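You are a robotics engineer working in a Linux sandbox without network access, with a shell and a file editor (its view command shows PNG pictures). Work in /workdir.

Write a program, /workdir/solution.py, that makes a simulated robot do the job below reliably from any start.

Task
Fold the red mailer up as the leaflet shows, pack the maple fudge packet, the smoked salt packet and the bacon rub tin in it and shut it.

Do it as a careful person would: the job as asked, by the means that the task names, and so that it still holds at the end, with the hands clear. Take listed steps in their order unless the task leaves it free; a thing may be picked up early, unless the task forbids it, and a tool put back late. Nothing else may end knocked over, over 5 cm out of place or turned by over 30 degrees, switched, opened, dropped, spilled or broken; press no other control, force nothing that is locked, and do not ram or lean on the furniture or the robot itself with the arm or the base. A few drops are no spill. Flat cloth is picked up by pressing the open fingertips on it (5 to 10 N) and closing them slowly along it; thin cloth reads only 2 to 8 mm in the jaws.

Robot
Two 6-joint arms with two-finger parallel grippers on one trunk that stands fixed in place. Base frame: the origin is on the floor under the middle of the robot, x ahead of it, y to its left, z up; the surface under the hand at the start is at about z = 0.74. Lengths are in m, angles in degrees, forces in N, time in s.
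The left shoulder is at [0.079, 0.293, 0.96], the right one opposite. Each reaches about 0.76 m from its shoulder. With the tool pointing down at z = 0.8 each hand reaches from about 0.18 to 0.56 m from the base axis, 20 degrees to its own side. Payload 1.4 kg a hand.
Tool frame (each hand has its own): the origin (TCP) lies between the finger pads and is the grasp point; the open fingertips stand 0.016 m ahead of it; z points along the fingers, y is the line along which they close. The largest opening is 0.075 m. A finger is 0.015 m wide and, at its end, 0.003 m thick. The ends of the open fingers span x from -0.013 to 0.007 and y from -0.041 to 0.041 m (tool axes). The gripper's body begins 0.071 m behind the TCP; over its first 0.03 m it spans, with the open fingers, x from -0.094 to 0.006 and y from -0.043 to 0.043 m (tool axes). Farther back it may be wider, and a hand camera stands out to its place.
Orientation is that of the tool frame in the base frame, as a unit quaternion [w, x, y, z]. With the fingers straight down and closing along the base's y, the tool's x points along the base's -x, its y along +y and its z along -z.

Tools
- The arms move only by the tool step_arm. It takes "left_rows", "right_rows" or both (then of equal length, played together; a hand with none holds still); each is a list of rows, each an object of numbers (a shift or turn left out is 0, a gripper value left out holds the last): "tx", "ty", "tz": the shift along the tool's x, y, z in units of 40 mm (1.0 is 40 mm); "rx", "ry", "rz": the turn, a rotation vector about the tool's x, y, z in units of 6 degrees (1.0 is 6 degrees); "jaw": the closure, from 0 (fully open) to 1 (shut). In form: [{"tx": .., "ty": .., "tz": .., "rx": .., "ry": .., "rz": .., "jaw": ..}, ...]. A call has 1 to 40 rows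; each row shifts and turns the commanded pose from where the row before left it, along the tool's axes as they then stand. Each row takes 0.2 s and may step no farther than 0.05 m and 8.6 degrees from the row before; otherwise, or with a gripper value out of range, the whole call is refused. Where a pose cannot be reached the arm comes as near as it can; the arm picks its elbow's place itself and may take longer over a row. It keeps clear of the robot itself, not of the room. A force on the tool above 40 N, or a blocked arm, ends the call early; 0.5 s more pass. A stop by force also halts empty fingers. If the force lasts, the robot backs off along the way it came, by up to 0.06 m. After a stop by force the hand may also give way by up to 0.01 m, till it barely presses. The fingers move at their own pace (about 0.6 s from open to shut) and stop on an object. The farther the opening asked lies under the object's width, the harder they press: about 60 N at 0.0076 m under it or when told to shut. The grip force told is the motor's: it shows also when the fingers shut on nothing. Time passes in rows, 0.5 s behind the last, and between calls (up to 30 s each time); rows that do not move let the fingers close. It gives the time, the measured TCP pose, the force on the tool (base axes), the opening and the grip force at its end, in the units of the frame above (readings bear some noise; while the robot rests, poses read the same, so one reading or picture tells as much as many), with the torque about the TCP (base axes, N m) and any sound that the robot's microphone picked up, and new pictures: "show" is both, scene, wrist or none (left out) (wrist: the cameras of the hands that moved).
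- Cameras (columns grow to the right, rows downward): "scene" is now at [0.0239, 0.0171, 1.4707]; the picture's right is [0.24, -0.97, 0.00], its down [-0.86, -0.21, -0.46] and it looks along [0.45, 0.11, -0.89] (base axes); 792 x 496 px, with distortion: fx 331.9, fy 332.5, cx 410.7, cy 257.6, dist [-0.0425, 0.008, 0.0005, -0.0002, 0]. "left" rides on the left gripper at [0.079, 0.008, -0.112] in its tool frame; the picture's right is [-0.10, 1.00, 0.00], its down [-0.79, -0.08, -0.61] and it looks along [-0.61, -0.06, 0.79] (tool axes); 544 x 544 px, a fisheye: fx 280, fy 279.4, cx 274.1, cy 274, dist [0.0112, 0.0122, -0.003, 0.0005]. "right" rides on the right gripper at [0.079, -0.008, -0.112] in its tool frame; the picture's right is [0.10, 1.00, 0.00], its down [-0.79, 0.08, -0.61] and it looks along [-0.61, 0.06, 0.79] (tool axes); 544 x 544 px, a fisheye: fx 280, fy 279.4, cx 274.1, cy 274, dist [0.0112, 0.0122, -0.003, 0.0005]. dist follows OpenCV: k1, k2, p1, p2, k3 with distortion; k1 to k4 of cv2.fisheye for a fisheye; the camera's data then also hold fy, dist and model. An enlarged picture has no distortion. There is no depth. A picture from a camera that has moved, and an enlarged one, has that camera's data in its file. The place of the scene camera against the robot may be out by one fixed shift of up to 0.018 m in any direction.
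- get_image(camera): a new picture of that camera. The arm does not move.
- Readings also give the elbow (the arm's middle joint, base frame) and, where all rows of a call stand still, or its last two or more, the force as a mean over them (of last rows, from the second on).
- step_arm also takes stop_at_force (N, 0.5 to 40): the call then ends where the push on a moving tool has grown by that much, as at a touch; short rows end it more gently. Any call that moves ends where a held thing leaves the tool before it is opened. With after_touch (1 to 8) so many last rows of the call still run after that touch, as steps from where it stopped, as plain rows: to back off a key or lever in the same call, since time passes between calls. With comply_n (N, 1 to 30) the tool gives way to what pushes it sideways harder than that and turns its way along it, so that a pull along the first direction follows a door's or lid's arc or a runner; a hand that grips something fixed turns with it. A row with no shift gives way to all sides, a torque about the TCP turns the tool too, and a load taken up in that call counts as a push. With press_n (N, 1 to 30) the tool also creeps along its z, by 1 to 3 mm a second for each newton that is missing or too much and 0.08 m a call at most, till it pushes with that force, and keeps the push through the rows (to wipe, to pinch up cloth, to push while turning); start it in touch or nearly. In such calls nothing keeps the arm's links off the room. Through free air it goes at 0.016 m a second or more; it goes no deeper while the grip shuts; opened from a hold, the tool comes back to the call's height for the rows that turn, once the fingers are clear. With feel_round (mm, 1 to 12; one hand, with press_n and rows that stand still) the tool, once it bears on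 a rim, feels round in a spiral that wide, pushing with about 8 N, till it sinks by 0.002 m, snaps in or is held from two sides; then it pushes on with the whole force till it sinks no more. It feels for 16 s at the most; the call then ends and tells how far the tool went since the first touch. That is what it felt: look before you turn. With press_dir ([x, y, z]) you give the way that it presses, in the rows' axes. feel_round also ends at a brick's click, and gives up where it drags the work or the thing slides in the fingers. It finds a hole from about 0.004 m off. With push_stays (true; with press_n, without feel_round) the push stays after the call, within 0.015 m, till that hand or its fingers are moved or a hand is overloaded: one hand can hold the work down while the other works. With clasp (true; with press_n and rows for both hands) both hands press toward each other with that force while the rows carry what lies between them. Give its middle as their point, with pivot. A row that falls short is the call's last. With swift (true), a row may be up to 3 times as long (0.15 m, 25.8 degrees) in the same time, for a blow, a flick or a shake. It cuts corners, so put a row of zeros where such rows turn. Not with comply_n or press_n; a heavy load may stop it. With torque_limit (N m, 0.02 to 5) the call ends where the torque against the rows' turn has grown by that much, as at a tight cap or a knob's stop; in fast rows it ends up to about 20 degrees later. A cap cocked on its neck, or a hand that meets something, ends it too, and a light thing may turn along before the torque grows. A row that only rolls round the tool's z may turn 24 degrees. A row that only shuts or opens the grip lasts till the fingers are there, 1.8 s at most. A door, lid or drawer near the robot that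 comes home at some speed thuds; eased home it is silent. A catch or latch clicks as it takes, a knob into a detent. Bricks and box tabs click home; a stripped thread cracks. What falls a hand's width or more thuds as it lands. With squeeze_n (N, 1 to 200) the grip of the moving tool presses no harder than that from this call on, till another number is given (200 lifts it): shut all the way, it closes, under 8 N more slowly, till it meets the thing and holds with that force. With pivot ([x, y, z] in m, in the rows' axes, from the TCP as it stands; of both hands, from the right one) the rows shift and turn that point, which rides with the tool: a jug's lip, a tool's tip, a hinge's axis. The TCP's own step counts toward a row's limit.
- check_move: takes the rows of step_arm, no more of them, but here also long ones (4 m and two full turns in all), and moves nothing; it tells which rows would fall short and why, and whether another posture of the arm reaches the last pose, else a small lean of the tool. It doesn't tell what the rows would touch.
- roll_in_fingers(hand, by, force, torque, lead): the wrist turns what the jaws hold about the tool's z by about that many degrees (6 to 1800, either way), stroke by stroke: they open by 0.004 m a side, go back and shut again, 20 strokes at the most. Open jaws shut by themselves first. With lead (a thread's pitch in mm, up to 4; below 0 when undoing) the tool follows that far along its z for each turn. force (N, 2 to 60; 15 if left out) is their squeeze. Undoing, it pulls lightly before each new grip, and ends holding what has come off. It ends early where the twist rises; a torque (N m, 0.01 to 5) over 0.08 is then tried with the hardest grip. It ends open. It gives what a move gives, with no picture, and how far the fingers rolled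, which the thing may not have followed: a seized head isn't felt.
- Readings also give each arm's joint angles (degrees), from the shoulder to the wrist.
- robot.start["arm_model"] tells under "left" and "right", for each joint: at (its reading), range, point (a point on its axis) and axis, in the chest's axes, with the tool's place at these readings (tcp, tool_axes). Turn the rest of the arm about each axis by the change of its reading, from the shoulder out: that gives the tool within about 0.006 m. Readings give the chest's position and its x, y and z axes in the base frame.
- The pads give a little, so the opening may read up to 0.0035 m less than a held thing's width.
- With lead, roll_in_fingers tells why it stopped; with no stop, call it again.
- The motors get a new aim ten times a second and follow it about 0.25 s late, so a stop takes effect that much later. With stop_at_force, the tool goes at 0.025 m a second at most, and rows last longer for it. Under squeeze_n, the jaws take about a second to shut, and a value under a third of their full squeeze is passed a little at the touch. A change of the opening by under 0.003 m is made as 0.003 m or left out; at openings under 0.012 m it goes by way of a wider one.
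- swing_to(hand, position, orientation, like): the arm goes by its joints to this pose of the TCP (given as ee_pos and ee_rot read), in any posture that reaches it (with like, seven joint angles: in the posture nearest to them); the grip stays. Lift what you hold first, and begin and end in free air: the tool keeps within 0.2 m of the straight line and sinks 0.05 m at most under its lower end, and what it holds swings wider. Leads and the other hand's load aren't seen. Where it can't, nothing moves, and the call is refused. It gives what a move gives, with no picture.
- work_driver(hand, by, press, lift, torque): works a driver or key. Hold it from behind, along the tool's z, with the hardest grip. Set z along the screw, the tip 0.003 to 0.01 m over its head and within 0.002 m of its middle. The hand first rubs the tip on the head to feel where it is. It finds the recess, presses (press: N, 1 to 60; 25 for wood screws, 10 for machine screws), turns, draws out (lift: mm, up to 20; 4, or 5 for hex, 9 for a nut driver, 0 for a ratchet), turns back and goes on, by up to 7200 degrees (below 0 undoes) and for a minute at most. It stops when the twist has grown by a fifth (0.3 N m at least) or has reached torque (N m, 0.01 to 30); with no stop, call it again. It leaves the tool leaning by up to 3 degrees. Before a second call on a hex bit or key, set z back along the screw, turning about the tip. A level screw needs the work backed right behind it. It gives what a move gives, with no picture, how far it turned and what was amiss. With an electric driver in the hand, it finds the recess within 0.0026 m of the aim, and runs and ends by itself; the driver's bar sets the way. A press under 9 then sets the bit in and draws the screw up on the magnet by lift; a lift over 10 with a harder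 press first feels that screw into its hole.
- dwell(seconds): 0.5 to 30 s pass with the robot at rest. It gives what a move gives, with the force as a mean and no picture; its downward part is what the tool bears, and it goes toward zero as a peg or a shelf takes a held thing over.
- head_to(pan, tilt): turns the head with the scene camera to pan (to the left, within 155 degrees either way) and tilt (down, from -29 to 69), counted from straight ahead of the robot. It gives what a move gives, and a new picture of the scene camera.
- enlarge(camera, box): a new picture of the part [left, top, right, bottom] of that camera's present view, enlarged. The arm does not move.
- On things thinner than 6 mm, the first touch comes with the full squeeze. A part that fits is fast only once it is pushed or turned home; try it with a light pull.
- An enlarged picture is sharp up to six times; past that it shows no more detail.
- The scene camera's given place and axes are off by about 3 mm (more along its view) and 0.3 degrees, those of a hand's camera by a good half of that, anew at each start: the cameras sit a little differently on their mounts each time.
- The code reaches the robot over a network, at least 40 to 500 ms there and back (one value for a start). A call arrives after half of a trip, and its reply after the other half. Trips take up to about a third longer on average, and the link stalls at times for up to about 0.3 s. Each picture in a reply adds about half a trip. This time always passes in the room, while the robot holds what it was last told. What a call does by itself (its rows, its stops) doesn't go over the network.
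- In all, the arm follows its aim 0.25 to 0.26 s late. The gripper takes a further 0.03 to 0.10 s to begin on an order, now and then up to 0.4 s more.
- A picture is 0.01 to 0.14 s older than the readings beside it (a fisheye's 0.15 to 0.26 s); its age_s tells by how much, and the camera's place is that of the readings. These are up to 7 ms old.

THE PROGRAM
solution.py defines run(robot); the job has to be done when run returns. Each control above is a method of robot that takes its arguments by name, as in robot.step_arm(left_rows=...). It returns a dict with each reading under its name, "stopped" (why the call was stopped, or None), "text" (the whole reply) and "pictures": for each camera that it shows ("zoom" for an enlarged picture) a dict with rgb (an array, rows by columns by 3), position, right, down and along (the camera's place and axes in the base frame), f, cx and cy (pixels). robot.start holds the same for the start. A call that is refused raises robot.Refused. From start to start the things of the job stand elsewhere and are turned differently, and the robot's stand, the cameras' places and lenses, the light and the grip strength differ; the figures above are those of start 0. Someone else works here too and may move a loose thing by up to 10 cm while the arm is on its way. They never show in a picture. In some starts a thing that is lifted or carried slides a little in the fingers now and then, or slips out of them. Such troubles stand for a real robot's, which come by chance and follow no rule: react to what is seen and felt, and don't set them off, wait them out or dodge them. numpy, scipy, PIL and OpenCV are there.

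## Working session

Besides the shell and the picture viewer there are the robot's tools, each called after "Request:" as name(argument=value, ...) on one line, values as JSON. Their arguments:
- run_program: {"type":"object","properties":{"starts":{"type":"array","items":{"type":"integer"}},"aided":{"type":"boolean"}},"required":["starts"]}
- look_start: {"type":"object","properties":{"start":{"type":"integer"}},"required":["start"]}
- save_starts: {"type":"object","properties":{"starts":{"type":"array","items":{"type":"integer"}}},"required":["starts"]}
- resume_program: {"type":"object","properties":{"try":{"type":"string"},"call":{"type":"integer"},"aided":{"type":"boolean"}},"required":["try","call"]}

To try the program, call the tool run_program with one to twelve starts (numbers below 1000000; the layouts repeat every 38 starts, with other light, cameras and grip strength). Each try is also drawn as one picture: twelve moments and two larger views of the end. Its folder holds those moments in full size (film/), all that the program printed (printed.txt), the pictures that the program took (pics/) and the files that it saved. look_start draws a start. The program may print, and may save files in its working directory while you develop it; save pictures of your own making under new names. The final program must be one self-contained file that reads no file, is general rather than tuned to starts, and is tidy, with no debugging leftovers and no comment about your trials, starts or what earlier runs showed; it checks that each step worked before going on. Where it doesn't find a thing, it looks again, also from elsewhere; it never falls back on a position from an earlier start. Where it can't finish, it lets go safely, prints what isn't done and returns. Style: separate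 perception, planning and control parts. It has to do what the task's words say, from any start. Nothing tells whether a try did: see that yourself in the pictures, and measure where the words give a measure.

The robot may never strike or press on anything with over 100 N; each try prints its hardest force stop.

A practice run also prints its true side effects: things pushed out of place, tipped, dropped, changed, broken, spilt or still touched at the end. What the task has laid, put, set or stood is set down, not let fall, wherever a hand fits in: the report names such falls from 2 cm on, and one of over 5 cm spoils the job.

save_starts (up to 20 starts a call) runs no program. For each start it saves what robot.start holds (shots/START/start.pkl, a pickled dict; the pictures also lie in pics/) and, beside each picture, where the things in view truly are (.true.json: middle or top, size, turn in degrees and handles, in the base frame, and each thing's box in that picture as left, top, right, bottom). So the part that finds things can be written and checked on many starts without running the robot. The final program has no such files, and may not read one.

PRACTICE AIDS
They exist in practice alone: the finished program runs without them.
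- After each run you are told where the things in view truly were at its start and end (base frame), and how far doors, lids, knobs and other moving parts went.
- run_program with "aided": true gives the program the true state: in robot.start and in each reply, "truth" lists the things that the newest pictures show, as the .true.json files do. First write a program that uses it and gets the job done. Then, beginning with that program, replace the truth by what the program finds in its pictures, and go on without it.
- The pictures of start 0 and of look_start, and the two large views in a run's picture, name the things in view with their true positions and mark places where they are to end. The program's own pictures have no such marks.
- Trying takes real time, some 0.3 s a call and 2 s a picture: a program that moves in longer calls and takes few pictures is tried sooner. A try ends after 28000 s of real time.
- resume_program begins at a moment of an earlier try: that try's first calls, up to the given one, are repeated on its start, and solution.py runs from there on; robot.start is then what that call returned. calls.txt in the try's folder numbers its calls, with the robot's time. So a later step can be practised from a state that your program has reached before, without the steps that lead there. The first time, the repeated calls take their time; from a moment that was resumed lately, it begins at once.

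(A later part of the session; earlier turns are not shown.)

```bash
cd /workdir/dev; sed -n 345,700p src/60_job.py
```

```text
    def fold_ears(self, side):
        for wall in ("back", "front"):
            name = part(side, f"{wall} ear")
            self.achieve(f"turn the {name} in", lambda: self.measured(name) > 80, lambda: self.swing_ear(side, wall), 5)
        self.hands.stand_by(side)

    def straighten_lid(self, side):
        """Pinch the lid with its wing, right the back wall and lean the lid back."""
        hands = self.hands
        self.hold_for(side)
        lid = self.angle("lid")
        stages = {0: (self.angle("back wall"), lid), 1: (97, 1.7 * np.clip(lid, -10, 0) - 20)}

        def angles(share):
            return dict(zip(("back wall", "lid"), between(stages, share)))

        hands.come_to(side, lid_pinch(side, "lid", angles(0), 60, 110))
        hands.move(side, [lid_pinch(side, "lid", angles(0))], step=16)
        hands.move(side, [lid_pinch(side, "lid", angles(0), 0)], rest=3)
        hands.check_pinch(side, "lid")
        self.note("lid pinched")  #dev
        hands.move(side, [bending_way(side, "lid", angles(share), -share) for share in steps(0, 1, 0.2)], rest=2)
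        self.note("lid bent")  #dev
        self.body.wait(3)
        hands.move(side, [bending_way(side, "lid", angles(0.8), -0.4), lid_pinch(side, "lid", angles(0.55)),
                          lid_pinch(side, "lid", angles(0.55), 50)], rest=1)
        hands.move(side, [lid_pinch(side, "lid", angles(0.55), back=110)], step=20, rest=0)
        for name, angle in (("back wall", 88), ("lid", -7), (part(side, "lid wing"), 3)):
            self.tracker.expect_angle(name, angle, 4)
        hands.stand_by(side)

    def lid_clears(self, side):
        """Whether the back wall is upright, and the lid's wing out of the way of this side's walls."""
        wing = part(side, "lid wing")
        self.sight.measure("back wall", "lid", wing)
        corners = fold(self.tracker.angles)[wing](PANELS[wing].outline)
        return self.angle("back wall") > 81 and corners[np.abs(corners[:, 0]) > 120, 1].min() > 56

    def side_angles(self, side):
        """The angle of a side's outer wall, and how far its inner wall is rolled against that."""
        outer, top, inner = (self.angle(part(side, name)) for name in ("outer wall", "wall top", "inner wall"))
        return outer, top + inner

    def expect_side(self, side, outer, roll, spread):
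        for name, angle in (("outer wall", outer), ("wall top", roll / 2), ("inner wall", roll / 2)):
            self.tracker.expect_angle(part(side, name), angle, spread)

    def raise_outer_wall(self, side):
        """Tip the mailer so that a finger gets under the side's far end, and lift that upright."""
        hands, grip = self.hands, self.HOLDING_GRIPS[-side]
        floor = Way(standing_on(vec(side * 216, -8, 1.5), outer_wall_way(side, 0).pose.R), width=0)
        hands.come_to(side, slack(floor, side * 45 * X + 45 * Z))
        hands.move(-side, [grip.pinch(86).seen_from(Pose.hinged(-side * 230 * X, -side * Y, 5))], rest=2)
        hands.move(side, [slack(floor, side * 42 * X + 10 * Z), slack(floor, side * 28 * X), floor], step=9)
        hands.move(-side, [grip.pinch(86), grip.pinch(86, 15)], step=8)
        self.note("wedged")  #dev
        hands.move(side, [outer_wall_way(side, angle) for angle in steps(14, 90, 8)], rest=2)
        self.note("outer up")  #dev

    def roll_side(self, side):
        """Raise a side, from flat or from where it has sprung back to, and roll it over the ears."""
        hands, (outer, roll) = self.hands, self.side_angles(side)
        self.hold_for(side)
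        if roll < 40:
            self.raise_outer_wall(side)
            ways = [roll_way(side, 90, angle) for angle in steps(0, 100, 10)]
        elif roll < 95:
            first = roll_way(side, outer, roll)
            hands.come_to(side, slack(first, 70 * Z + side * 20 * X))
            ways = [slack(first, -12 * unit(first.force))]
            ways += [roll_way(side, *stage) for stage in np.linspace((outer, roll, 0), (90, 100, 0.7), 6)]
        else:
            first = righting_way(side, min(outer, 70), 0)
            hands.come_to(side, slack(first, -70 * first.pose.R[:, 2]))
            ways = [righting_way(side, *stage) for stage in np.linspace((min(outer, 70), 0), (90, 1), 6)]
            ways += [righting_way(side, 90, 1, 147)]
        self.expect_side(side, 50, 100, 20)
        hands.move(side, ways, step=9)
        self.note("half rolled")  #dev
        hands.check_lag(side, 26)
        hands.move(side, [roll_way(side, 90, angle) for angle in (115, 130, 145, 160, 175)], step=7, rest=2)
        self.note("rolled")  #dev

    def squeeze_wall(self, side, heard):
        """Squeeze a rolled wall flat and bear down on it, twisting so that the pads slip and the tabs sink in."""
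        hands = self.hands
        hands.move(side, [squeezing_way(side, 0)], rest=5, squeeze_n=10)
        hands.let_go()
        self.note(f"held {hands.arm(side).width:.1f}")  #dev
        hands.move(side, [squeezing_way(side, 0)], rest=6, squeeze_n=32)
        self.note(f"pinched {hands.arm(side).width:.1f}")  #dev
        if not 6.5 < hands.arm(side).width < 12:
            raise Setback("the wall is not rolled round the ears")
        height = 18
        for _ in range(5):
            hands.move(side, [squeezing_way(side, 0, height, 24, twist) for twist in (-8, 10)], rest=1, squeeze_n=9)
            height -= hands.lag(side)[2]
            self.note(f"stroked {hands.arm(side).width:.1f} z{height:.0f} {hands.arm(side).sensed_force}")  #dev
            if self.body.clicks >= heard or height < 2:
                break
        hands.move(side, [squeezing_way(side, 0, max(height, 0) + 5)], rest=1)
        hands.move(side, [squeezing_way(side, 44, max(height, 0) + 5)], rest=1, squeeze_n=200)
        hands.withdraw(side, 85 * Z - 35 * Y)
        self.expect_side(side, 90, 180, 6)
        for wall in ("front", "back"):
            self.tracker.expect_angle(part(side, f"{wall} ear"), 90, 2)

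    def seat_tabs(self, side, heard):
        """Press on the top of a rolled wall till the count of clicks is reached."""
        hands = self.hands
        hands.let_go()
        hands.come_to(side, slack(seating_way(side, 0, 0), 45 * Z))
        for y in (0, -24, 24):
            touch = seating_way(side, y, 0)
            hands.move(side, [slack(touch, 10 * Z), touch, seating_way(side, y, 22)], step=10, rest=3)
            self.note(f"pressed {y} {self.body.clicks - heard}")  #dev
            hands.move(side, [touch, slack(touch, 12 * Z)], rest=0)
            if self.body.clicks >= heard:
                break
        hands.withdraw(side, 40 * Z)

    def fold_side(self, side):
        """Fold a side till both its tabs have clicked, or till it stays down under repeated pressing."""
        hands, heard, pressings = self.hands, self.body.clicks + 2, 0
        self.achieve("straighten the lid", lambda: self.lid_clears(side), lambda: self.straighten_lid(side), 3)

        def is_rolled():
            hands.stand_by(side)
            self.sight.measure(part(side, "outer wall"), part(side, "inner wall"))
            outer, roll = self.side_angles(side)
            return outer > 80 and roll > 160

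        def act():
            nonlocal pressings
            if is_rolled():
                hands.let_go()
                hands.come_to(side, slack(squeezing_way(side, 44), 85 * Z - 35 * Y))
                hands.move(side, [squeezing_way(side, 44)], rest=2)
            else:
                pressings = 0
                self.roll_side(side)
            self.squeeze_wall(side, heard)
            if self.body.clicks >= heard or is_rolled():
                self.seat_tabs(side, heard)
                pressings += 1
            hands.stand_by(side)

        def is_seated():
            return self.body.clicks >= heard or pressings >= 3 and is_rolled()

        self.achieve(f"fold the {SIDE_NAME[side]} side", is_seated, act, 7)
        self.expect_side(side, 90, 180, 2)

    # ---------------------------------------------------------------- packing

    def lies_in_mailer(self, item):
        """Whether an item lies inside, clear of where the lid's wings and the tuck flap come down."""
        x, y, _ = self.tracker.place.inverse()(self.sight.items[item](item.outline)).T
        return np.abs(x).max() < 90 and y.min() > -53 and y.max() < 66

    def put_in(self, item):
        hands, box = self.hands, self.tracker.place
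        here, room, spot = self.sight.items[item], hands.room(item), SLOTS[item]
        eases = {grasp: min(room.grasp_ease(grasp, here), hands.arm(grasp.side).ease(
            [grasp.way().seen_from(box @ packing_place(item, grasp, spot))])) for grasp in packing_grasps(item)}
        grasp = max(eases, key=eases.get)
        if eases[grasp] < 3:
            return self.move_aside(item, [box(rectangle(-170, 170, -130, 130))])
        hands.pick_up(item, grasp)
        place = packing_place(item, grasp, spot)
        hands.travel(grasp.side, slack(grasp.way().seen_from(place), 84 * Z), held=item)
        self.sight.look(SIDE_NAME[grasp.side])
        hands.set_down(item, grasp, self.tracker.place @ place, 84, 8)
        hands.stand_by(grasp.side)

    def pack(self):
        def is_in(item):
            self.sight.measure()
            if not (item in self.sight.items and self.lies_in_mailer(item)
                    and self.sight.check_item(item, self.sight.mailer_picture())):
                self.find_items([item])
            self.item_note(item)  #dev
            return self.lies_in_mailer(item)

        for item in SLOTS:
            self.achieve(f"pack the {item.name}", lambda: is_in(item), lambda: self.put_in(item), 7)
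            self.packed.add(item)

    # ---------------------------------------------------------------- the lid

    def swing_wing(self, side):
        hands, name, last = self.hands, part(side, "lid wing"), 160
        self.hold_for(side, 15)

        def way(angle):
            return wing_way(side, self.tracker.angles, angle)

        def clear_of_wing(angle):
            return slack(way(angle), -14 * unit(way(angle).force), 0)

        first = self.angle(name)
        hands.come_to(side, slack(clear_of_wing(first), side * 45 * X))
        middle = max(first + 10, 70)
        hands.move(side, [clear_of_wing(first)] + [way(angle) for angle in steps(first, middle, 10)], step=10, rest=2)
        self.note(f"{name} half")  #dev
        hands.check_lag(side, 30)
        hands.move(side, [way(angle) for angle in steps(middle, last, 10)], step=10, rest=2)
        self.note(f"{name} pushed from {first:.0f}")  #dev
        self.body.wait(4)
        rest = 0.6 * last
        hands.move(side, [slack(way(angle)) for angle in steps(last, rest - 15, 20)], step=16, rest=0)
        hands.withdraw(side, side * 45 * X + 20 * Z)
        self.tracker.expect_angle(name, rest, 8)
        self.tracker.expect_angle("lid", self.angle("lid"), 4)
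        hands.stand_by(side)

    def bend_tuck(self, side):
        hands, name, last = self.hands, "tuck flap", 84
        self.hold_down(-side)
        first = self.angle("lid"), self.angle(name)
        stages = {0: first, 1: (min(first[0], -6), last), 2: (min(first[0], -3), 0.55 * last)}

        def angles(at):
            return {**self.tracker.angles, **dict(zip(("lid", name), between(stages, at)))}

        hands.come_to(side, lid_pinch(side, name, angles(0), 50, 70))
        hands.move(side, [lid_pinch(side, name, angles(0), 50, back) for back in (35, 0)], rest=2)
        hands.move(side, [lid_pinch(side, name, angles(0), 0)], rest=3)
        hands.check_pinch(side, name)
        self.note("tuck pinched")  #dev
        hands.move(side, [bending_way(side, name, angles(at), min(1, 3 * at)) for at in steps(0, 1, 0.1)], rest=2)
        self.note("tuck bent")  #dev
        self.body.wait(5)
        hands.move(side, [bending_way(side, name, angles(at), 2 - at) for at in steps(1, 2, 0.34)]
                   + [lid_pinch(side, name, angles(2), 30)], rest=1)
        hands.move(side, [lid_pinch(side, name, angles(2), back=60)], step=16, rest=0)
        self.tracker.expect_angle("lid", stages[2][0], 6)
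        self.tracker.expect_angle(name, stages[2][1], 8)
        hands.stand_by(side)

    def grip_corner(self, side):
        """Bend the tuck flap in and close the hand on its corner with the lid. Tell the opening that holds it."""
        hands, at_rest = self.hands, self.tracker.angles
        lid, tuck = at_rest["lid"], at_rest["tuck flap"]
        stages = [stage for stage in ((20, 75, 38), (32, 96, 38)) if stage[0] > lid and stage[1] > tuck]
        stages = [(lid, tuck, 44)] + stages + [(39, 115, 38)]
        ways = [tucking_way(side, at_rest, *between(dict(enumerate(stages)), at))
                for at in steps(0, len(stages) - 1, 0.125)]
        behind = vec(0, cos(lid + tuck), sin(lid + tuck))
        hands.come_to(side, slack(ways[0], 15 * behind + 12 * Z + side * 110 * X))
        hands.move(side, [slack(ways[0], 12 * behind), ways[0]], step=10, rest=0)
        hands.move(side, ways, step=8, rest=2)
        self.note("tucked")  #dev
        for width, enough in ((33, 110), (27, 108), (21, 104)):
            hands.move(side, [corner_way(side, at_rest, 39, width)], step=4, rest=4, squeeze_n=200)
            self.tracker.expect_angle("lid", 45, 8)
            self.tracker.expect_angle("tuck flap", 112, 15)
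            self.note(f"corner {hands.arm(side).width:.1f}")  #dev
            seen = self.sight.look(SIDE_NAME[-side], "lid", "tuck flap")
            self.say(f"   seen {seen} {self.angle('back wall'):.0f} {self.angle('lid'):.0f} {self.angle('tuck flap'):.0f}")  #dev
            if self.angle("tuck flap") > enough:
                return width
        raise Setback("the tuck flap does not bend far enough")

    def lower_lid(self, side):
        """Lead the tuck flap in behind the front wall, and leave one finger on the lid."""
        hands = self.hands
        self.hold_down(-side)
        width, angles = self.grip_corner(side), {**self.tracker.angles, "back wall": 90}
        hands.move(side, [corner_way(side, angles, lid, width) for lid in steps(39, 69, 4)], step=8, rest=2)
        self.note("carried")  #dev
        self.tracker.expect_angle("lid", 82, 6)
        self.tracker.expect_angle("tuck flap", 97, 6)
        hands.check_lag(side, 32)
        hands.move(side, [lid_way(side, 73, 1.2)], step=5, rest=2)
        self.note("released")  #dev
        hands.check_lag(side, 32)

    def press_lid(self, side):
        hands = self.hands
        ways = [lid_way(side, lid, 1.5) for lid in steps(73, 90, 3)]
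        hands.move(side, ways + [lid_way(side, 90, 2.5)], step=8, rest=2)
        self.note("down")  #dev
        self.body.wait(8)
        for name in ("lid", "tuck flap"):
            self.tracker.expect_angle(name, 90, 3)
        hands.withdraw(side, 60 * Z)
        hands.stand_by(side)

    def fold_wings(self):
        for side in (LEFT, RIGHT):
            name = part(side, "lid wing")
            self.achieve(f"turn the {name} in", lambda: self.measured(name) > 88, lambda: self.swing_wing(side))

    def fold_tuck(self):
        def is_bent():
            self.sight.measure("lid", "tuck flap")
            return self.angle("tuck flap") > 28

        self.achieve("bend the tuck flap", is_bent, lambda: self.bend_tuck(RIGHT))

    def measure_lid(self):
        """Measure the lid from the side, once it has come forward."""
        hands = self.hands
        hands.let_go()
        hands.travel(LEFT, slack(wall_top_way(LEFT), 60 * Z + LEFT * 50 * X))
        for guess in ((self.angle("lid"), self.angle("tuck flap")), (22, 75), (55, 45)):
            for name, angle in zip(("lid", "tuck flap"), guess):
                self.tracker.expect_angle(name, angle, 5)
            if self.sight.look("left", "lid", "tuck flap"):
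                self.say(f"side view {self.angle('back wall'):.0f} {self.angle('lid'):.0f} {self.angle('tuck flap'):.0f} {changes(self)}")  #dev
                return
        raise Setback("the lid is not to be seen")

    def shut(self):
        hands, pressed = self.hands, False

        def is_tucked(gap):
            return self.angle("back wall") + self.angle("lid") > 180 - gap and self.angle("tuck flap") > 80

        def is_shut():
            if self.angle("lid") > 20:
                self.measure_lid()
            return pressed and is_tucked(6)

        def act():
            nonlocal pressed
            pressed = False
            if is_tucked(14):
                hands.stand_by(LEFT)
                hands.come_to(RIGHT, slack(lid_way(RIGHT, 73, 0), 40 * Z))
            else:
                self.lower_lid(RIGHT)
            self.press_lid(RIGHT)
            pressed = True

        self.achieve("shut the lid", is_shut, act, 5)
        hands.stand_by(LEFT, RIGHT)
```

```bash
cd /workdir/dev; cat src/50_hands.py
```

```text
# ==========================================================================================
# Control: what the hands can do
# ==========================================================================================

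class Hands:
    """Moves the hands, by default in the mailer's frame, and holds the mailer with one of them."""

    def __init__(self, body, sight):
        self.body, self.sight, self.tracker = body, sight, sight.tracker
        self.holder, self.grip = None, None

    def arm(self, side):
        return self.body.arms[SIDE_NAME[side]]

    def room(self, held=None):
        return Room(self.sight, self.body.arms, held)

    def move(self, side, ways, frame=None, **pace):
        frame = frame or self.tracker.place
        self.body.move(SIDE_NAME[side], [way.seen_from(frame) for way in ways], **pace)

    def lag(self, side):
        """How far a hand stays behind the end of its last way, in the mailer's frame."""
        arm = self.arm(side)
        return self.tracker.place.R.T @ (arm.goal.p - arm.pose.p)

    def check_lag(self, side, most):
        if norm(self.lag(side)) > most:
            raise Setback("the card does not give way as it should")

    def travel(self, side, way, frame=None, held=None):
        """Take a hand through free air to a way."""
        way = way.seen_from(frame or self.tracker.place)
        self.body.travel(SIDE_NAME[side], self.room(held).journey(self.arm(side), way))

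    def come_to(self, side, way):
        """Take a hand to a way in free air, and there correct its place by its own camera."""
        for _ in range(3):
            before = self.tracker.place
            self.travel(side, way)
            self.sight.look(SIDE_NAME[side])
            if norm(self.tracker.place.p - before.p) < 30:
                return

    @staticmethod
    def resting_way(side):
        """Where a hand leaves the view of the table free, in the world's frame."""
        return Way(Pose((290, -side * 400, 210), turn(Z, -90) @ stance(side, 10, 0, -60)))

    def stand_by(self, *sides):
        for side in sides:
            if norm(self.arm(side).goal.p - self.resting_way(side).pose.p) > 40:
                self.travel(side, self.resting_way(side), WORLD)

    def withdraw(self, side, *shifts, width=None, frame=None):
        """Ease off and leave along these shifts."""
        here = Way((frame or self.tracker.place).inverse() @ self.arm(side).goal)
        ways = [slack(here, width=width)] + [slack(here, shift) for shift in np.cumsum(shifts, 0)]
        self.move(side, ways, frame, step=18, rest=0)

    def back_off(self):
        """After a mishap, open both hands and draw them out along their fingers."""
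        for side in sorted((LEFT, RIGHT), key=lambda side: side == self.holder):
            arm = self.arm(side)
            try:
                if norm(arm.goal.p - self.resting_way(side).pose.p) > 40:
                    width = min(arm.width + 30, OPEN) if arm.width > 1 else None
                    backward = -arm.goal.R[:, 2]
                    self.withdraw(side, 35 * backward, 45 * unit(Z + backward), width=width, frame=WORLD)
                    self.stand_by(side)
            except Blocked:
                continue
        self.holder = self.grip = None

    def press(self, side, spot, R, force):
        """Hold the flat card down with the fingertips."""
        touch = Way(standing_on(vec(*spot, CARD), R), width=0)
        self.come_to(side, slack(touch, 75 * Z))
        self.move(side, [slack(touch, 8 * Z), touch, Way(touch.pose, -force * Z)], step=10)
        self.tracker.tipped = False

    def drag(self, item, shift):
        """Slide an item, or without one the flat mailer, with a fingertip by a shift in the world's frame."""
        def top():
            return self.sight.items[item](Item.HEIGHT * Z) if item else self.tracker.place(BLANK_MIDDLE(CARD * Z))

        point = top()
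        tip, ease = easiest(self.body.arms, fingertips(),
                            lambda tip: [tip.way(at) for at in (point, point + 45 * Z, point + shift)])
        if ease < -5:
            raise Setback("no hand reaches that far")
        side, force = tip.side, 2.5 * unit(shift) - 5 * Z
        self.stand_by(-side)
        self.travel(side, tip.way(point + 60 * Z), WORLD)
        if item:
            self.look_at(item, side)
        else:
            self.sight.look(SIDE_NAME[side])
        point = top()
        self.move(side, [tip.way(point + 8 * Z), tip.way(point), tip.way(point, -5 * Z), tip.way(point, force),
                         tip.way(point + shift, force), tip.way(point + shift, -5 * Z)], WORLD, step=8)
        self.withdraw(side, 50 * Z, frame=WORLD)
        self.stand_by(side)

    def check_pinch(self, side, name):
        if not 1 < self.arm(side).width < 7:
            raise Setback(f"the {name} is not between the fingers")

    def pinch(self, grip, down=0.0):
        """Hold the mailer by its front wall."""
        side = grip.side
        if self.grip != grip:
            self.let_go()
            self.stand_by(-side)
            slant = -31 * cos(min(self.tracker.angles["front wall"], 90)) * Y
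            self.come_to(side, slack(grip.pinch(90, height=95), slant, 72))
            self.holder, self.grip = side, grip
            self.move(side, [slack(grip.pinch(90, height=height), slant) for height in (70, grip.height)], rest=2)
            self.move(side, [grip.pinch(90, width=0)], rest=3, squeeze_n=200)
            self.check_pinch(side, "front wall")
            self.tracker.expect_angle("front wall", 89, 2)
        if down:
            self.move(side, [grip.pinch(88, down)], rest=2)

    def hold_down(self, side):
        """Hold the mailer with the fingertips on the top of a rolled wall."""
        hold = wall_top_way(side)
        self.let_go()
        self.come_to(side, slack(hold, 35 * Z + side * 30 * X))
        self.holder = side
        self.move(side, [slack(hold, 12 * Z + side * 5 * X), slack(hold), hold], step=8, rest=2)
        print('   hold_down', self.lag(side))  #dev
        self.check_lag(side, 20)

    def let_go(self):
        """Take the hand that holds the mailer off it, and aside."""
        side = self.holder
        if self.grip:
            self.move(side, [self.grip.pinch(90), self.grip.pinch(90, width=50)], rest=1)
        if side:
            self.withdraw(side, (75 if self.grip else 50) * Z)
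            self.holder = self.grip = None
            self.stand_by(side)

    def look_at(self, item, side):
        """Correct an item's place by the camera of a hand that is above it."""
        picture = self.sight.picture(SIDE_NAME[side])
        if not (self.sight.check_item(item, picture) or self.sight.find_item(item, picture)):
            raise Setback(f"the {item.name} is not where it was")

    def pick_up(self, item, grasp):
        """Take an item off the table, after a look at it from right above."""
        sight, side = self.sight, grasp.side
        for _ in range(3):
            before = sight.items[item]
            self.travel(side, grasp.way(55, OPEN), before)
            self.look_at(item, side)
            place = sight.items[item] = item.nearest_alike(sight.items[item], before)
            if norm(place.p - before.p) < 20 and abs(wrap(place.yaw - before.yaw)) < 15:
                break
            if self.room(item).grasp_ease(grasp, place) < -2:
                raise Setback(f"the {item.name} has been moved")
        self.move(side, [grasp.way(height, min(item.width + 28, OPEN)) for height in (35, 0)], place, step=10, rest=2)
        self.move(side, [grasp.way(0, 0)], place, rest=5, squeeze_n=15)
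        self.check_hold(side, item)
        self.move(side, [grasp.way(40)], place, step=10)
        self.check_hold(side, item)

    def check_hold(self, side, item):
        if abs(self.arm(side).width + 1.5 - item.width) > 4.5:
            raise Setback(f"the {item.name} is not in the fingers")

    def set_down(self, item, grasp, place, height, play):
        """Carry the item to above a place, let it down there, and open the fingers by some play."""
        side, touch = grasp.side, grasp.way().seen_from(place)
        self.travel(side, slack(touch, height * Z), WORLD, item)
        self.check_hold(side, item)
        self.move(side, [slack(touch, 8 * Z), Way(touch.pose, -2 * Z)], WORLD, step=10, rest=2)
        self.move(side, [Way(touch.pose, width=self.arm(side).width + play)], WORLD, rest=2, squeeze_n=200)
        self.sight.items[item] = Pose((*place.p[:2], 0), turn(Z, place.yaw))
        self.withdraw(side, 30 * unit(Z - touch.pose.R[:, 2]), (height - 25) * Z, frame=WORLD)
```

```bash
cd /workdir/dev; cat src/40_paths.py
```

```text
# ==========================================================================================
# Planning: paths of the hands in the mailer's frame
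# ==========================================================================================

def stance(side, inward, forward, camera):
    """Axes of a hand that comes from one side and points down, leaning inward and toward the lid.

    The bearing of its camera is counted from straight outward toward the lid.
    """
    z = unit(vec(-side * tan(inward), tan(forward), -1))
    x = vec(side * cos(camera), sin(camera), 0)
    x = unit(x - Z * (x @ z) / z[2])
    return np.stack([x, cross(z, x), z], 1)


def finger_edges():
    """Points on the long edges of one finger, whose inner face lies at y = 0."""
    back = np.arange(0, 60.1, 0.5)
    slant, thickness = np.interp(back, [0, 27, 60], [-5.5, -28, -56]), np.interp(back, [0, 27, 60], [3, 7, 19])
    return np.vstack([np.c_[x + 0 * back, y + 0 * back, -back] for x in (6.5, slant) for y in (0, thickness)])


FINGER = finger_edges()
SHUT_FINGERS = np.vstack([FINGER, FINGER * [1, -1, 1]])


def one_finger(R, toward, width):
    """The edges of that finger of an open hand which lies toward a direction, and its end."""
    flip = vec(1, np.sign(R[:, 1] @ toward), 1)
    return (FINGER + width / 2 * Y) * flip, width / 2 * Y * flip


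def standing_on(point, R):
    """The pose in which the lowest corner of the fingers' ends touches the height of a point."""
    return Pose(point - Z * (SHUT_FINGERS @ R[2]).min(), R)


def push(name, angles, spot, R, sense=1, finger=(SHUT_FINGERS, np.zeros(3)), crease=None, effort=1.0):
    """The way in which a fingertip bears on a spot of a panel and bends a crease.

    With sense 1 the finger is on the panel's outer face and folds it up, with -1 on its inner face.
    """
    motions, (edges, end) = fold(angles), finger
    motion, crease = motions[name], crease or name
    spot = vec(*spot, CARD / 2)
    local = (edges - end) @ R.T @ motion.R + spot
    depth = (sense * (local[inside_outline(local, PANELS[name].outline), 2] - CARD / 2)).max() + CARD / 2
    normal = sense * motion.R[:, 2]
    lever = (spot - PANELS[crease].hinge) @ PANELS[crease].outward
    return Way(Pose(motion(spot) - depth * normal - R @ end, R), normal * effort * PANELS[crease].torque / lever)


def slack(way, shift=(0, 0, 0), width=None):
    """The same way without its force, and shifted."""
    return Way(way.pose.shifted(np.asarray(shift, float)), width=way.width if width is None else width)


class FrontGrip:
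    """Ways of a hand that closes across the front wall, at some x and with some lean along it."""

    DEPTH, LEAST_HOLD, HINGE = 62.5, 22.0, PANELS["front wall"].hinge

    def __init__(self, side, x, lean, camera, height=33.0):
        self.side, self.x, self.height, self.R = side, x, height, stance(camera, lean, 0, 0)
        self.corner = -(FINGER[:, [0, 2]] @ self.R[2, [0, 2]]).min()

    def bite(self, roll, span=OPEN, down=0.0, forward=0.0, lift=0.0, width=None):
        """One fingertip bears on the bottom; the other, `span` from it, lifts the wall by its edge."""
        rolled = turn(-X, roll - 2)
        tip, half = vec(self.x, -51.5, CARD + self.corner), rolled @ Y * span / 2
        near, far = vec(0, forward, -down), rolled @ Z * lift
        return Way(Pose(tip - half, rolled @ self.R), near + far, width, cross(half, near - far))

    def climb(self, first, roll, down):
        """The fingers close on the slanting wall and right it, one sliding up its inner face."""
        held, rolled, ways = self.DEPTH * sin(first), turn(-X, roll), []
        for width in steps(self.DEPTH * cos(first), np.sqrt(max(self.LEAST_HOLD ** 2 - held ** 2, 0)), 5):
            angle = np.degrees(np.arctan2(held, width))
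            offset = vec(self.x, width / 2 - self.DEPTH * cos(angle), self.DEPTH * sin(angle) + 1 + self.corner - held)
            ways.append(Way(Pose(self.HINGE + rolled @ offset, rolled @ self.R), -down * Z, max(width - 2, 0),
                            cross(rolled @ Y * width / 2, -down * Z) - X * PANELS["front wall"].torque))
        return ways

    def pinch(self, angle, down=0.0, width=None, height=None):
        """The fingers lie along the wall, their ends at the grip's height on it or at another."""
        rolled = turn(-X, angle - 90)
        torque = -X * PANELS["front wall"].torque * (angle > 95)
        point = self.HINGE + rolled @ vec(self.x, 0, height or self.height)
        return Way(Pose(point, rolled @ self.R), -down * Z, width, torque)


def front_grips():
    return [FrontGrip(*option) for option in itertools.product((LEFT, RIGHT), (-70, -32, 32, 70), (0, 15, 30), (-1, 1))]


class Fingertip:
    """Ways of a hand whose shut fingers stand on a point and come from some heading."""

    def __init__(self, side, heading, lean, camera):
        self.side, self.R = side, turn(Z, heading) @ stance(RIGHT, lean, 0, camera)

    def way(self, point, force=(0, 0, 0)):
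        return Way(standing_on(point, self.R), force, 0)


def fingertips():
    options = itertools.product((LEFT, RIGHT), range(0, 360, 30), (10, 35, 58), (-90, 90))
    return [Fingertip(*option) for option in options]


class Grasp:
    """Ways of a hand that holds an item, in the item's frame. Its camera lies toward the heading."""

    def __init__(self, side, heading, lean, offset=0.0):
        self.side, self.heading = side, heading
        self.pose = Pose.flat(0, 0, heading) @ standing_on(vec(offset, 0, 3), stance(RIGHT, lean, 0, 0))

    def way(self, height=0.0, width=None, force=(0, 0, 0)):
        return Way(self.pose.shifted(height * Z), force, width)


# Where the items go in the mailer, in the order of packing.
SLOTS = {FUDGE: vec(-54, 4, CARD), TIN: vec(51, -5, CARD), SALT: vec(-4, 2, CARD)}


def headings(item):
    return range(0, 360, 30 if item.round else 180)


def packing_grasps(item):
    """Grasps that lean enough to pass between the front wall and the upright lid."""
    return [Grasp(side, heading, 26, SLOTS[item][1] + 7) for side in (LEFT, RIGHT) for heading in headings(item)]


def packing_place(item, grasp, spot):
    """How an item is let down on a spot: beside a wall it leans a little, so that the fingers clear that."""
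    tilt = -13 * spot[0] / 54
    return Pose(spot + item.width / 2 * abs(sin(tilt)) * Z, turn(Y, tilt) @ turn(Z, -90 - grasp.heading))


# How a hand stands while it swings an ear. The lid's wing hangs over a back ear, so that this
# takes two strokes: one from behind the wing and one from in front of it.
EAR_STANCES = {
    "front": {30: (30, 0, 0), 90: (30, 9, 0), 130: (30, 9, 0), 160: (30, 4, 0)},
    "back, flat": {0: (56, 0, -90)},
    "back": {40: (42, 30, 30), 70: (42, 22, 22), 125: (38, 25, 15), 160: (35, 30, 20)},
}


def ear_way(side, wall, stances, angles, angle):
    """The shut fingers swing an ear inward. A back ear is pushed low down, to spare its wall."""
    name, y = part(side, f"{wall} ear"), -92 if wall == "front" else np.interp(angle, [100, 140], [75, 69])
    return push(name, {**angles, name: angle}, (side * 135, y), stance(side, *between(stances, angle)), effort=0.65)


def outer_wall_way(side, angle):
    """The shut fingers lift a side's three panels by their far end."""
    x, *lean = between({10: (216, 52, 0), 45: (205, 52, 10), 90: (195, 35, 20)}, angle)
    crease = part(side, "outer wall")
    return push(part(side, "inner wall"), {crease: angle}, (side * x, -8), stance(side, *lean, -90), crease=crease)


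def roll_way(side, outer, roll, effort=1.0):
    """One finger of the open hand rolls the inner wall over, while the other backs the outer wall."""
    inward, width, reach = between({0: (30, 40, 32), 60: (28, 60, 37), 90: (22, 68, 42), 115: (18, 58, 45),
                                    140: (12, 46, 48), 165: (5, 30, 54), 180: (2, 22, 55)}, roll)
    R = stance(side, inward, 27, -90)
    angles = {part(side, "outer wall"): outer, part(side, "wall top"): roll / 2, part(side, "inner wall"): roll / 2}
    spot, finger = (side * (168 + reach), -8), one_finger(R, -side * X, width)
    way = push(part(side, "inner wall"), angles, spot, R, finger=finger, effort=effort)
    backing = np.clip((roll - 90) / 30, 0, 1) * way.force[0] * X
    return Way(way.pose, way.force - backing, width)


def righting_way(side, outer, effort, reach=132):
    """The outer finger of the open hand rights a side that has sprung open; the other passes over it."""
    R, name = stance(side, 18 + 0.9 * (90 - outer), 27, -90), part(side, "outer wall")
    way = push(name, {name: outer}, (side * reach, -8), R, finger=one_finger(R, side * X, OPEN), effort=effort)
    return Way(way.pose, way.force, OPEN)


def squeezing_way(side, width, height=25.0, down=0.0, twist=0.0):
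    """The fingers lie on the two faces of a rolled wall."""
    return Way(standing_on(vec(side * 95, -4, height), stance(side, 0, 27 + twist, -90)), -down * Z, width)


def seating_way(side, y, down):
    """The ends of the shut fingers lie across the top of a rolled wall."""
    return Way(standing_on(vec(side * 93, y, 68), stance(side, 0, 15, 0)), -down * Z, 0)


def wall_top_way(side):
    """The shut fingers stand on the top of a rolled wall."""
    R = stance(side, 38, 8, -90)
    heights = SHUT_FINGERS @ R[2]
    corner = SHUT_FINGERS[heights < heights.min() + 0.3].mean(0)
    return Way(Pose(vec(side * 95, -2, 66) - R @ corner, R), -18 * Z, 0)


def wing_way(side, angles, angle):
    """The shut fingers swing a wing of the upright lid inward."""
    name = part(side, "lid wing")
    lean = between({0: (55, 5, -35), 75: (48, 12, -10), 120: (38, 24, 5), 160: (32, 38, 0)}, angle)
    angles = {**angles, name: angle, "lid": angles["lid"] + 5 * cos(angle)}
    return push(name, angles, (side * 120, 161), stance(side, *lean), effort=np.interp(angle, [90, 140], [1, 0.55]))


def lid_pinch(side, name, angles, width=None, back=0.0):
    """The fingers lie on the two faces of the lid or the tuck flap, coming slantwise from one side."""
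    x, y, lean = {"lid": (62, 185, 55), "tuck flap": (60, 252, 64)}[name]
    along, across = -vec(side * sin(lean), cos(lean), 0), -side * Z
    flat = Pose(vec(side * x, y, CARD / 2) - back * along, np.stack([cross(across, along), across, along], 1))
    return Way(fold(angles)[name] @ flat, width=width)


def bending_way(side, name, angles, effort):
    """That pinch bends the panel's crease forward or backward, while a force spares the crease below it."""
    pose, panel = lid_pinch(side, name, angles).pose, PANELS[name]
    force = 1.1 * effort * panel.torque / norm(panel.hinge - PANELS[panel.parent].hinge) * Y
    crease = fold(angles)[name](panel.hinge) + pose.p[0] * X
    return Way(pose, force, None, effort * panel.torque * X + cross(crease - pose.p, force))


def tucking_way(side, at_rest, lid, tuck, reach):
    """One finger of the open hand bends the tuck flap in and draws the lid forward; the other passes behind that."""
    bent, spot, width = {"lid": lid, "tuck flap": tuck}, PANELS["tuck flap"].hinge + reach * Y, 62
    R = stance(side, *between({10: (28, 3), 20: (24, 4), 32: (20, 6), 40: (16, 7)}, lid), 0)
    way = push("tuck flap", {**at_rest, **bent}, spot[:2], R, finger=one_finger(R, -Y, width))
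    motions = fold({**at_rest, **bent})
    levers = [motions["tuck flap"](spot) - motions[name](PANELS[name].hinge) for name in bent]
    torques = [PANELS[name].torque * np.clip((angle - at_rest[name]) / max(0.85 * at_rest[name], 20), -1, 1)
               for name, angle in bent.items()]
    force = np.linalg.solve([[-lever[2], lever[1]] for lever in levers], torques)
    return Way(way.pose, vec(0, 0.7, 0.6) * vec(0, *force), width)


def corner_way(side, angles, lid, width):
    """The fingers hold the lid and the tuck flap at their corner, and so keep that bent."""
    motion = fold({**angles, "lid": lid})["lid"]
    along, inward = motion.R[:, 1], motion.R[:, 2]
    middle = motion(PANELS["tuck flap"].hinge) - 33 * along + 15 * inward
    return Way(Pose(middle, stance(side, 14, lid - 34, 0)), 3.5 * inward - 4 * along, width)


def lid_way(side, lid, effort):
    """The far finger of the open hand presses the lid down."""
    R = stance(side, 12, 16, 0)
    way = push("lid", {"back wall": 90, "lid": lid}, (0, 189), R, finger=one_finger(R, Y, 68), effort=effort)
    return Way(way.pose, way.force, 68)
```

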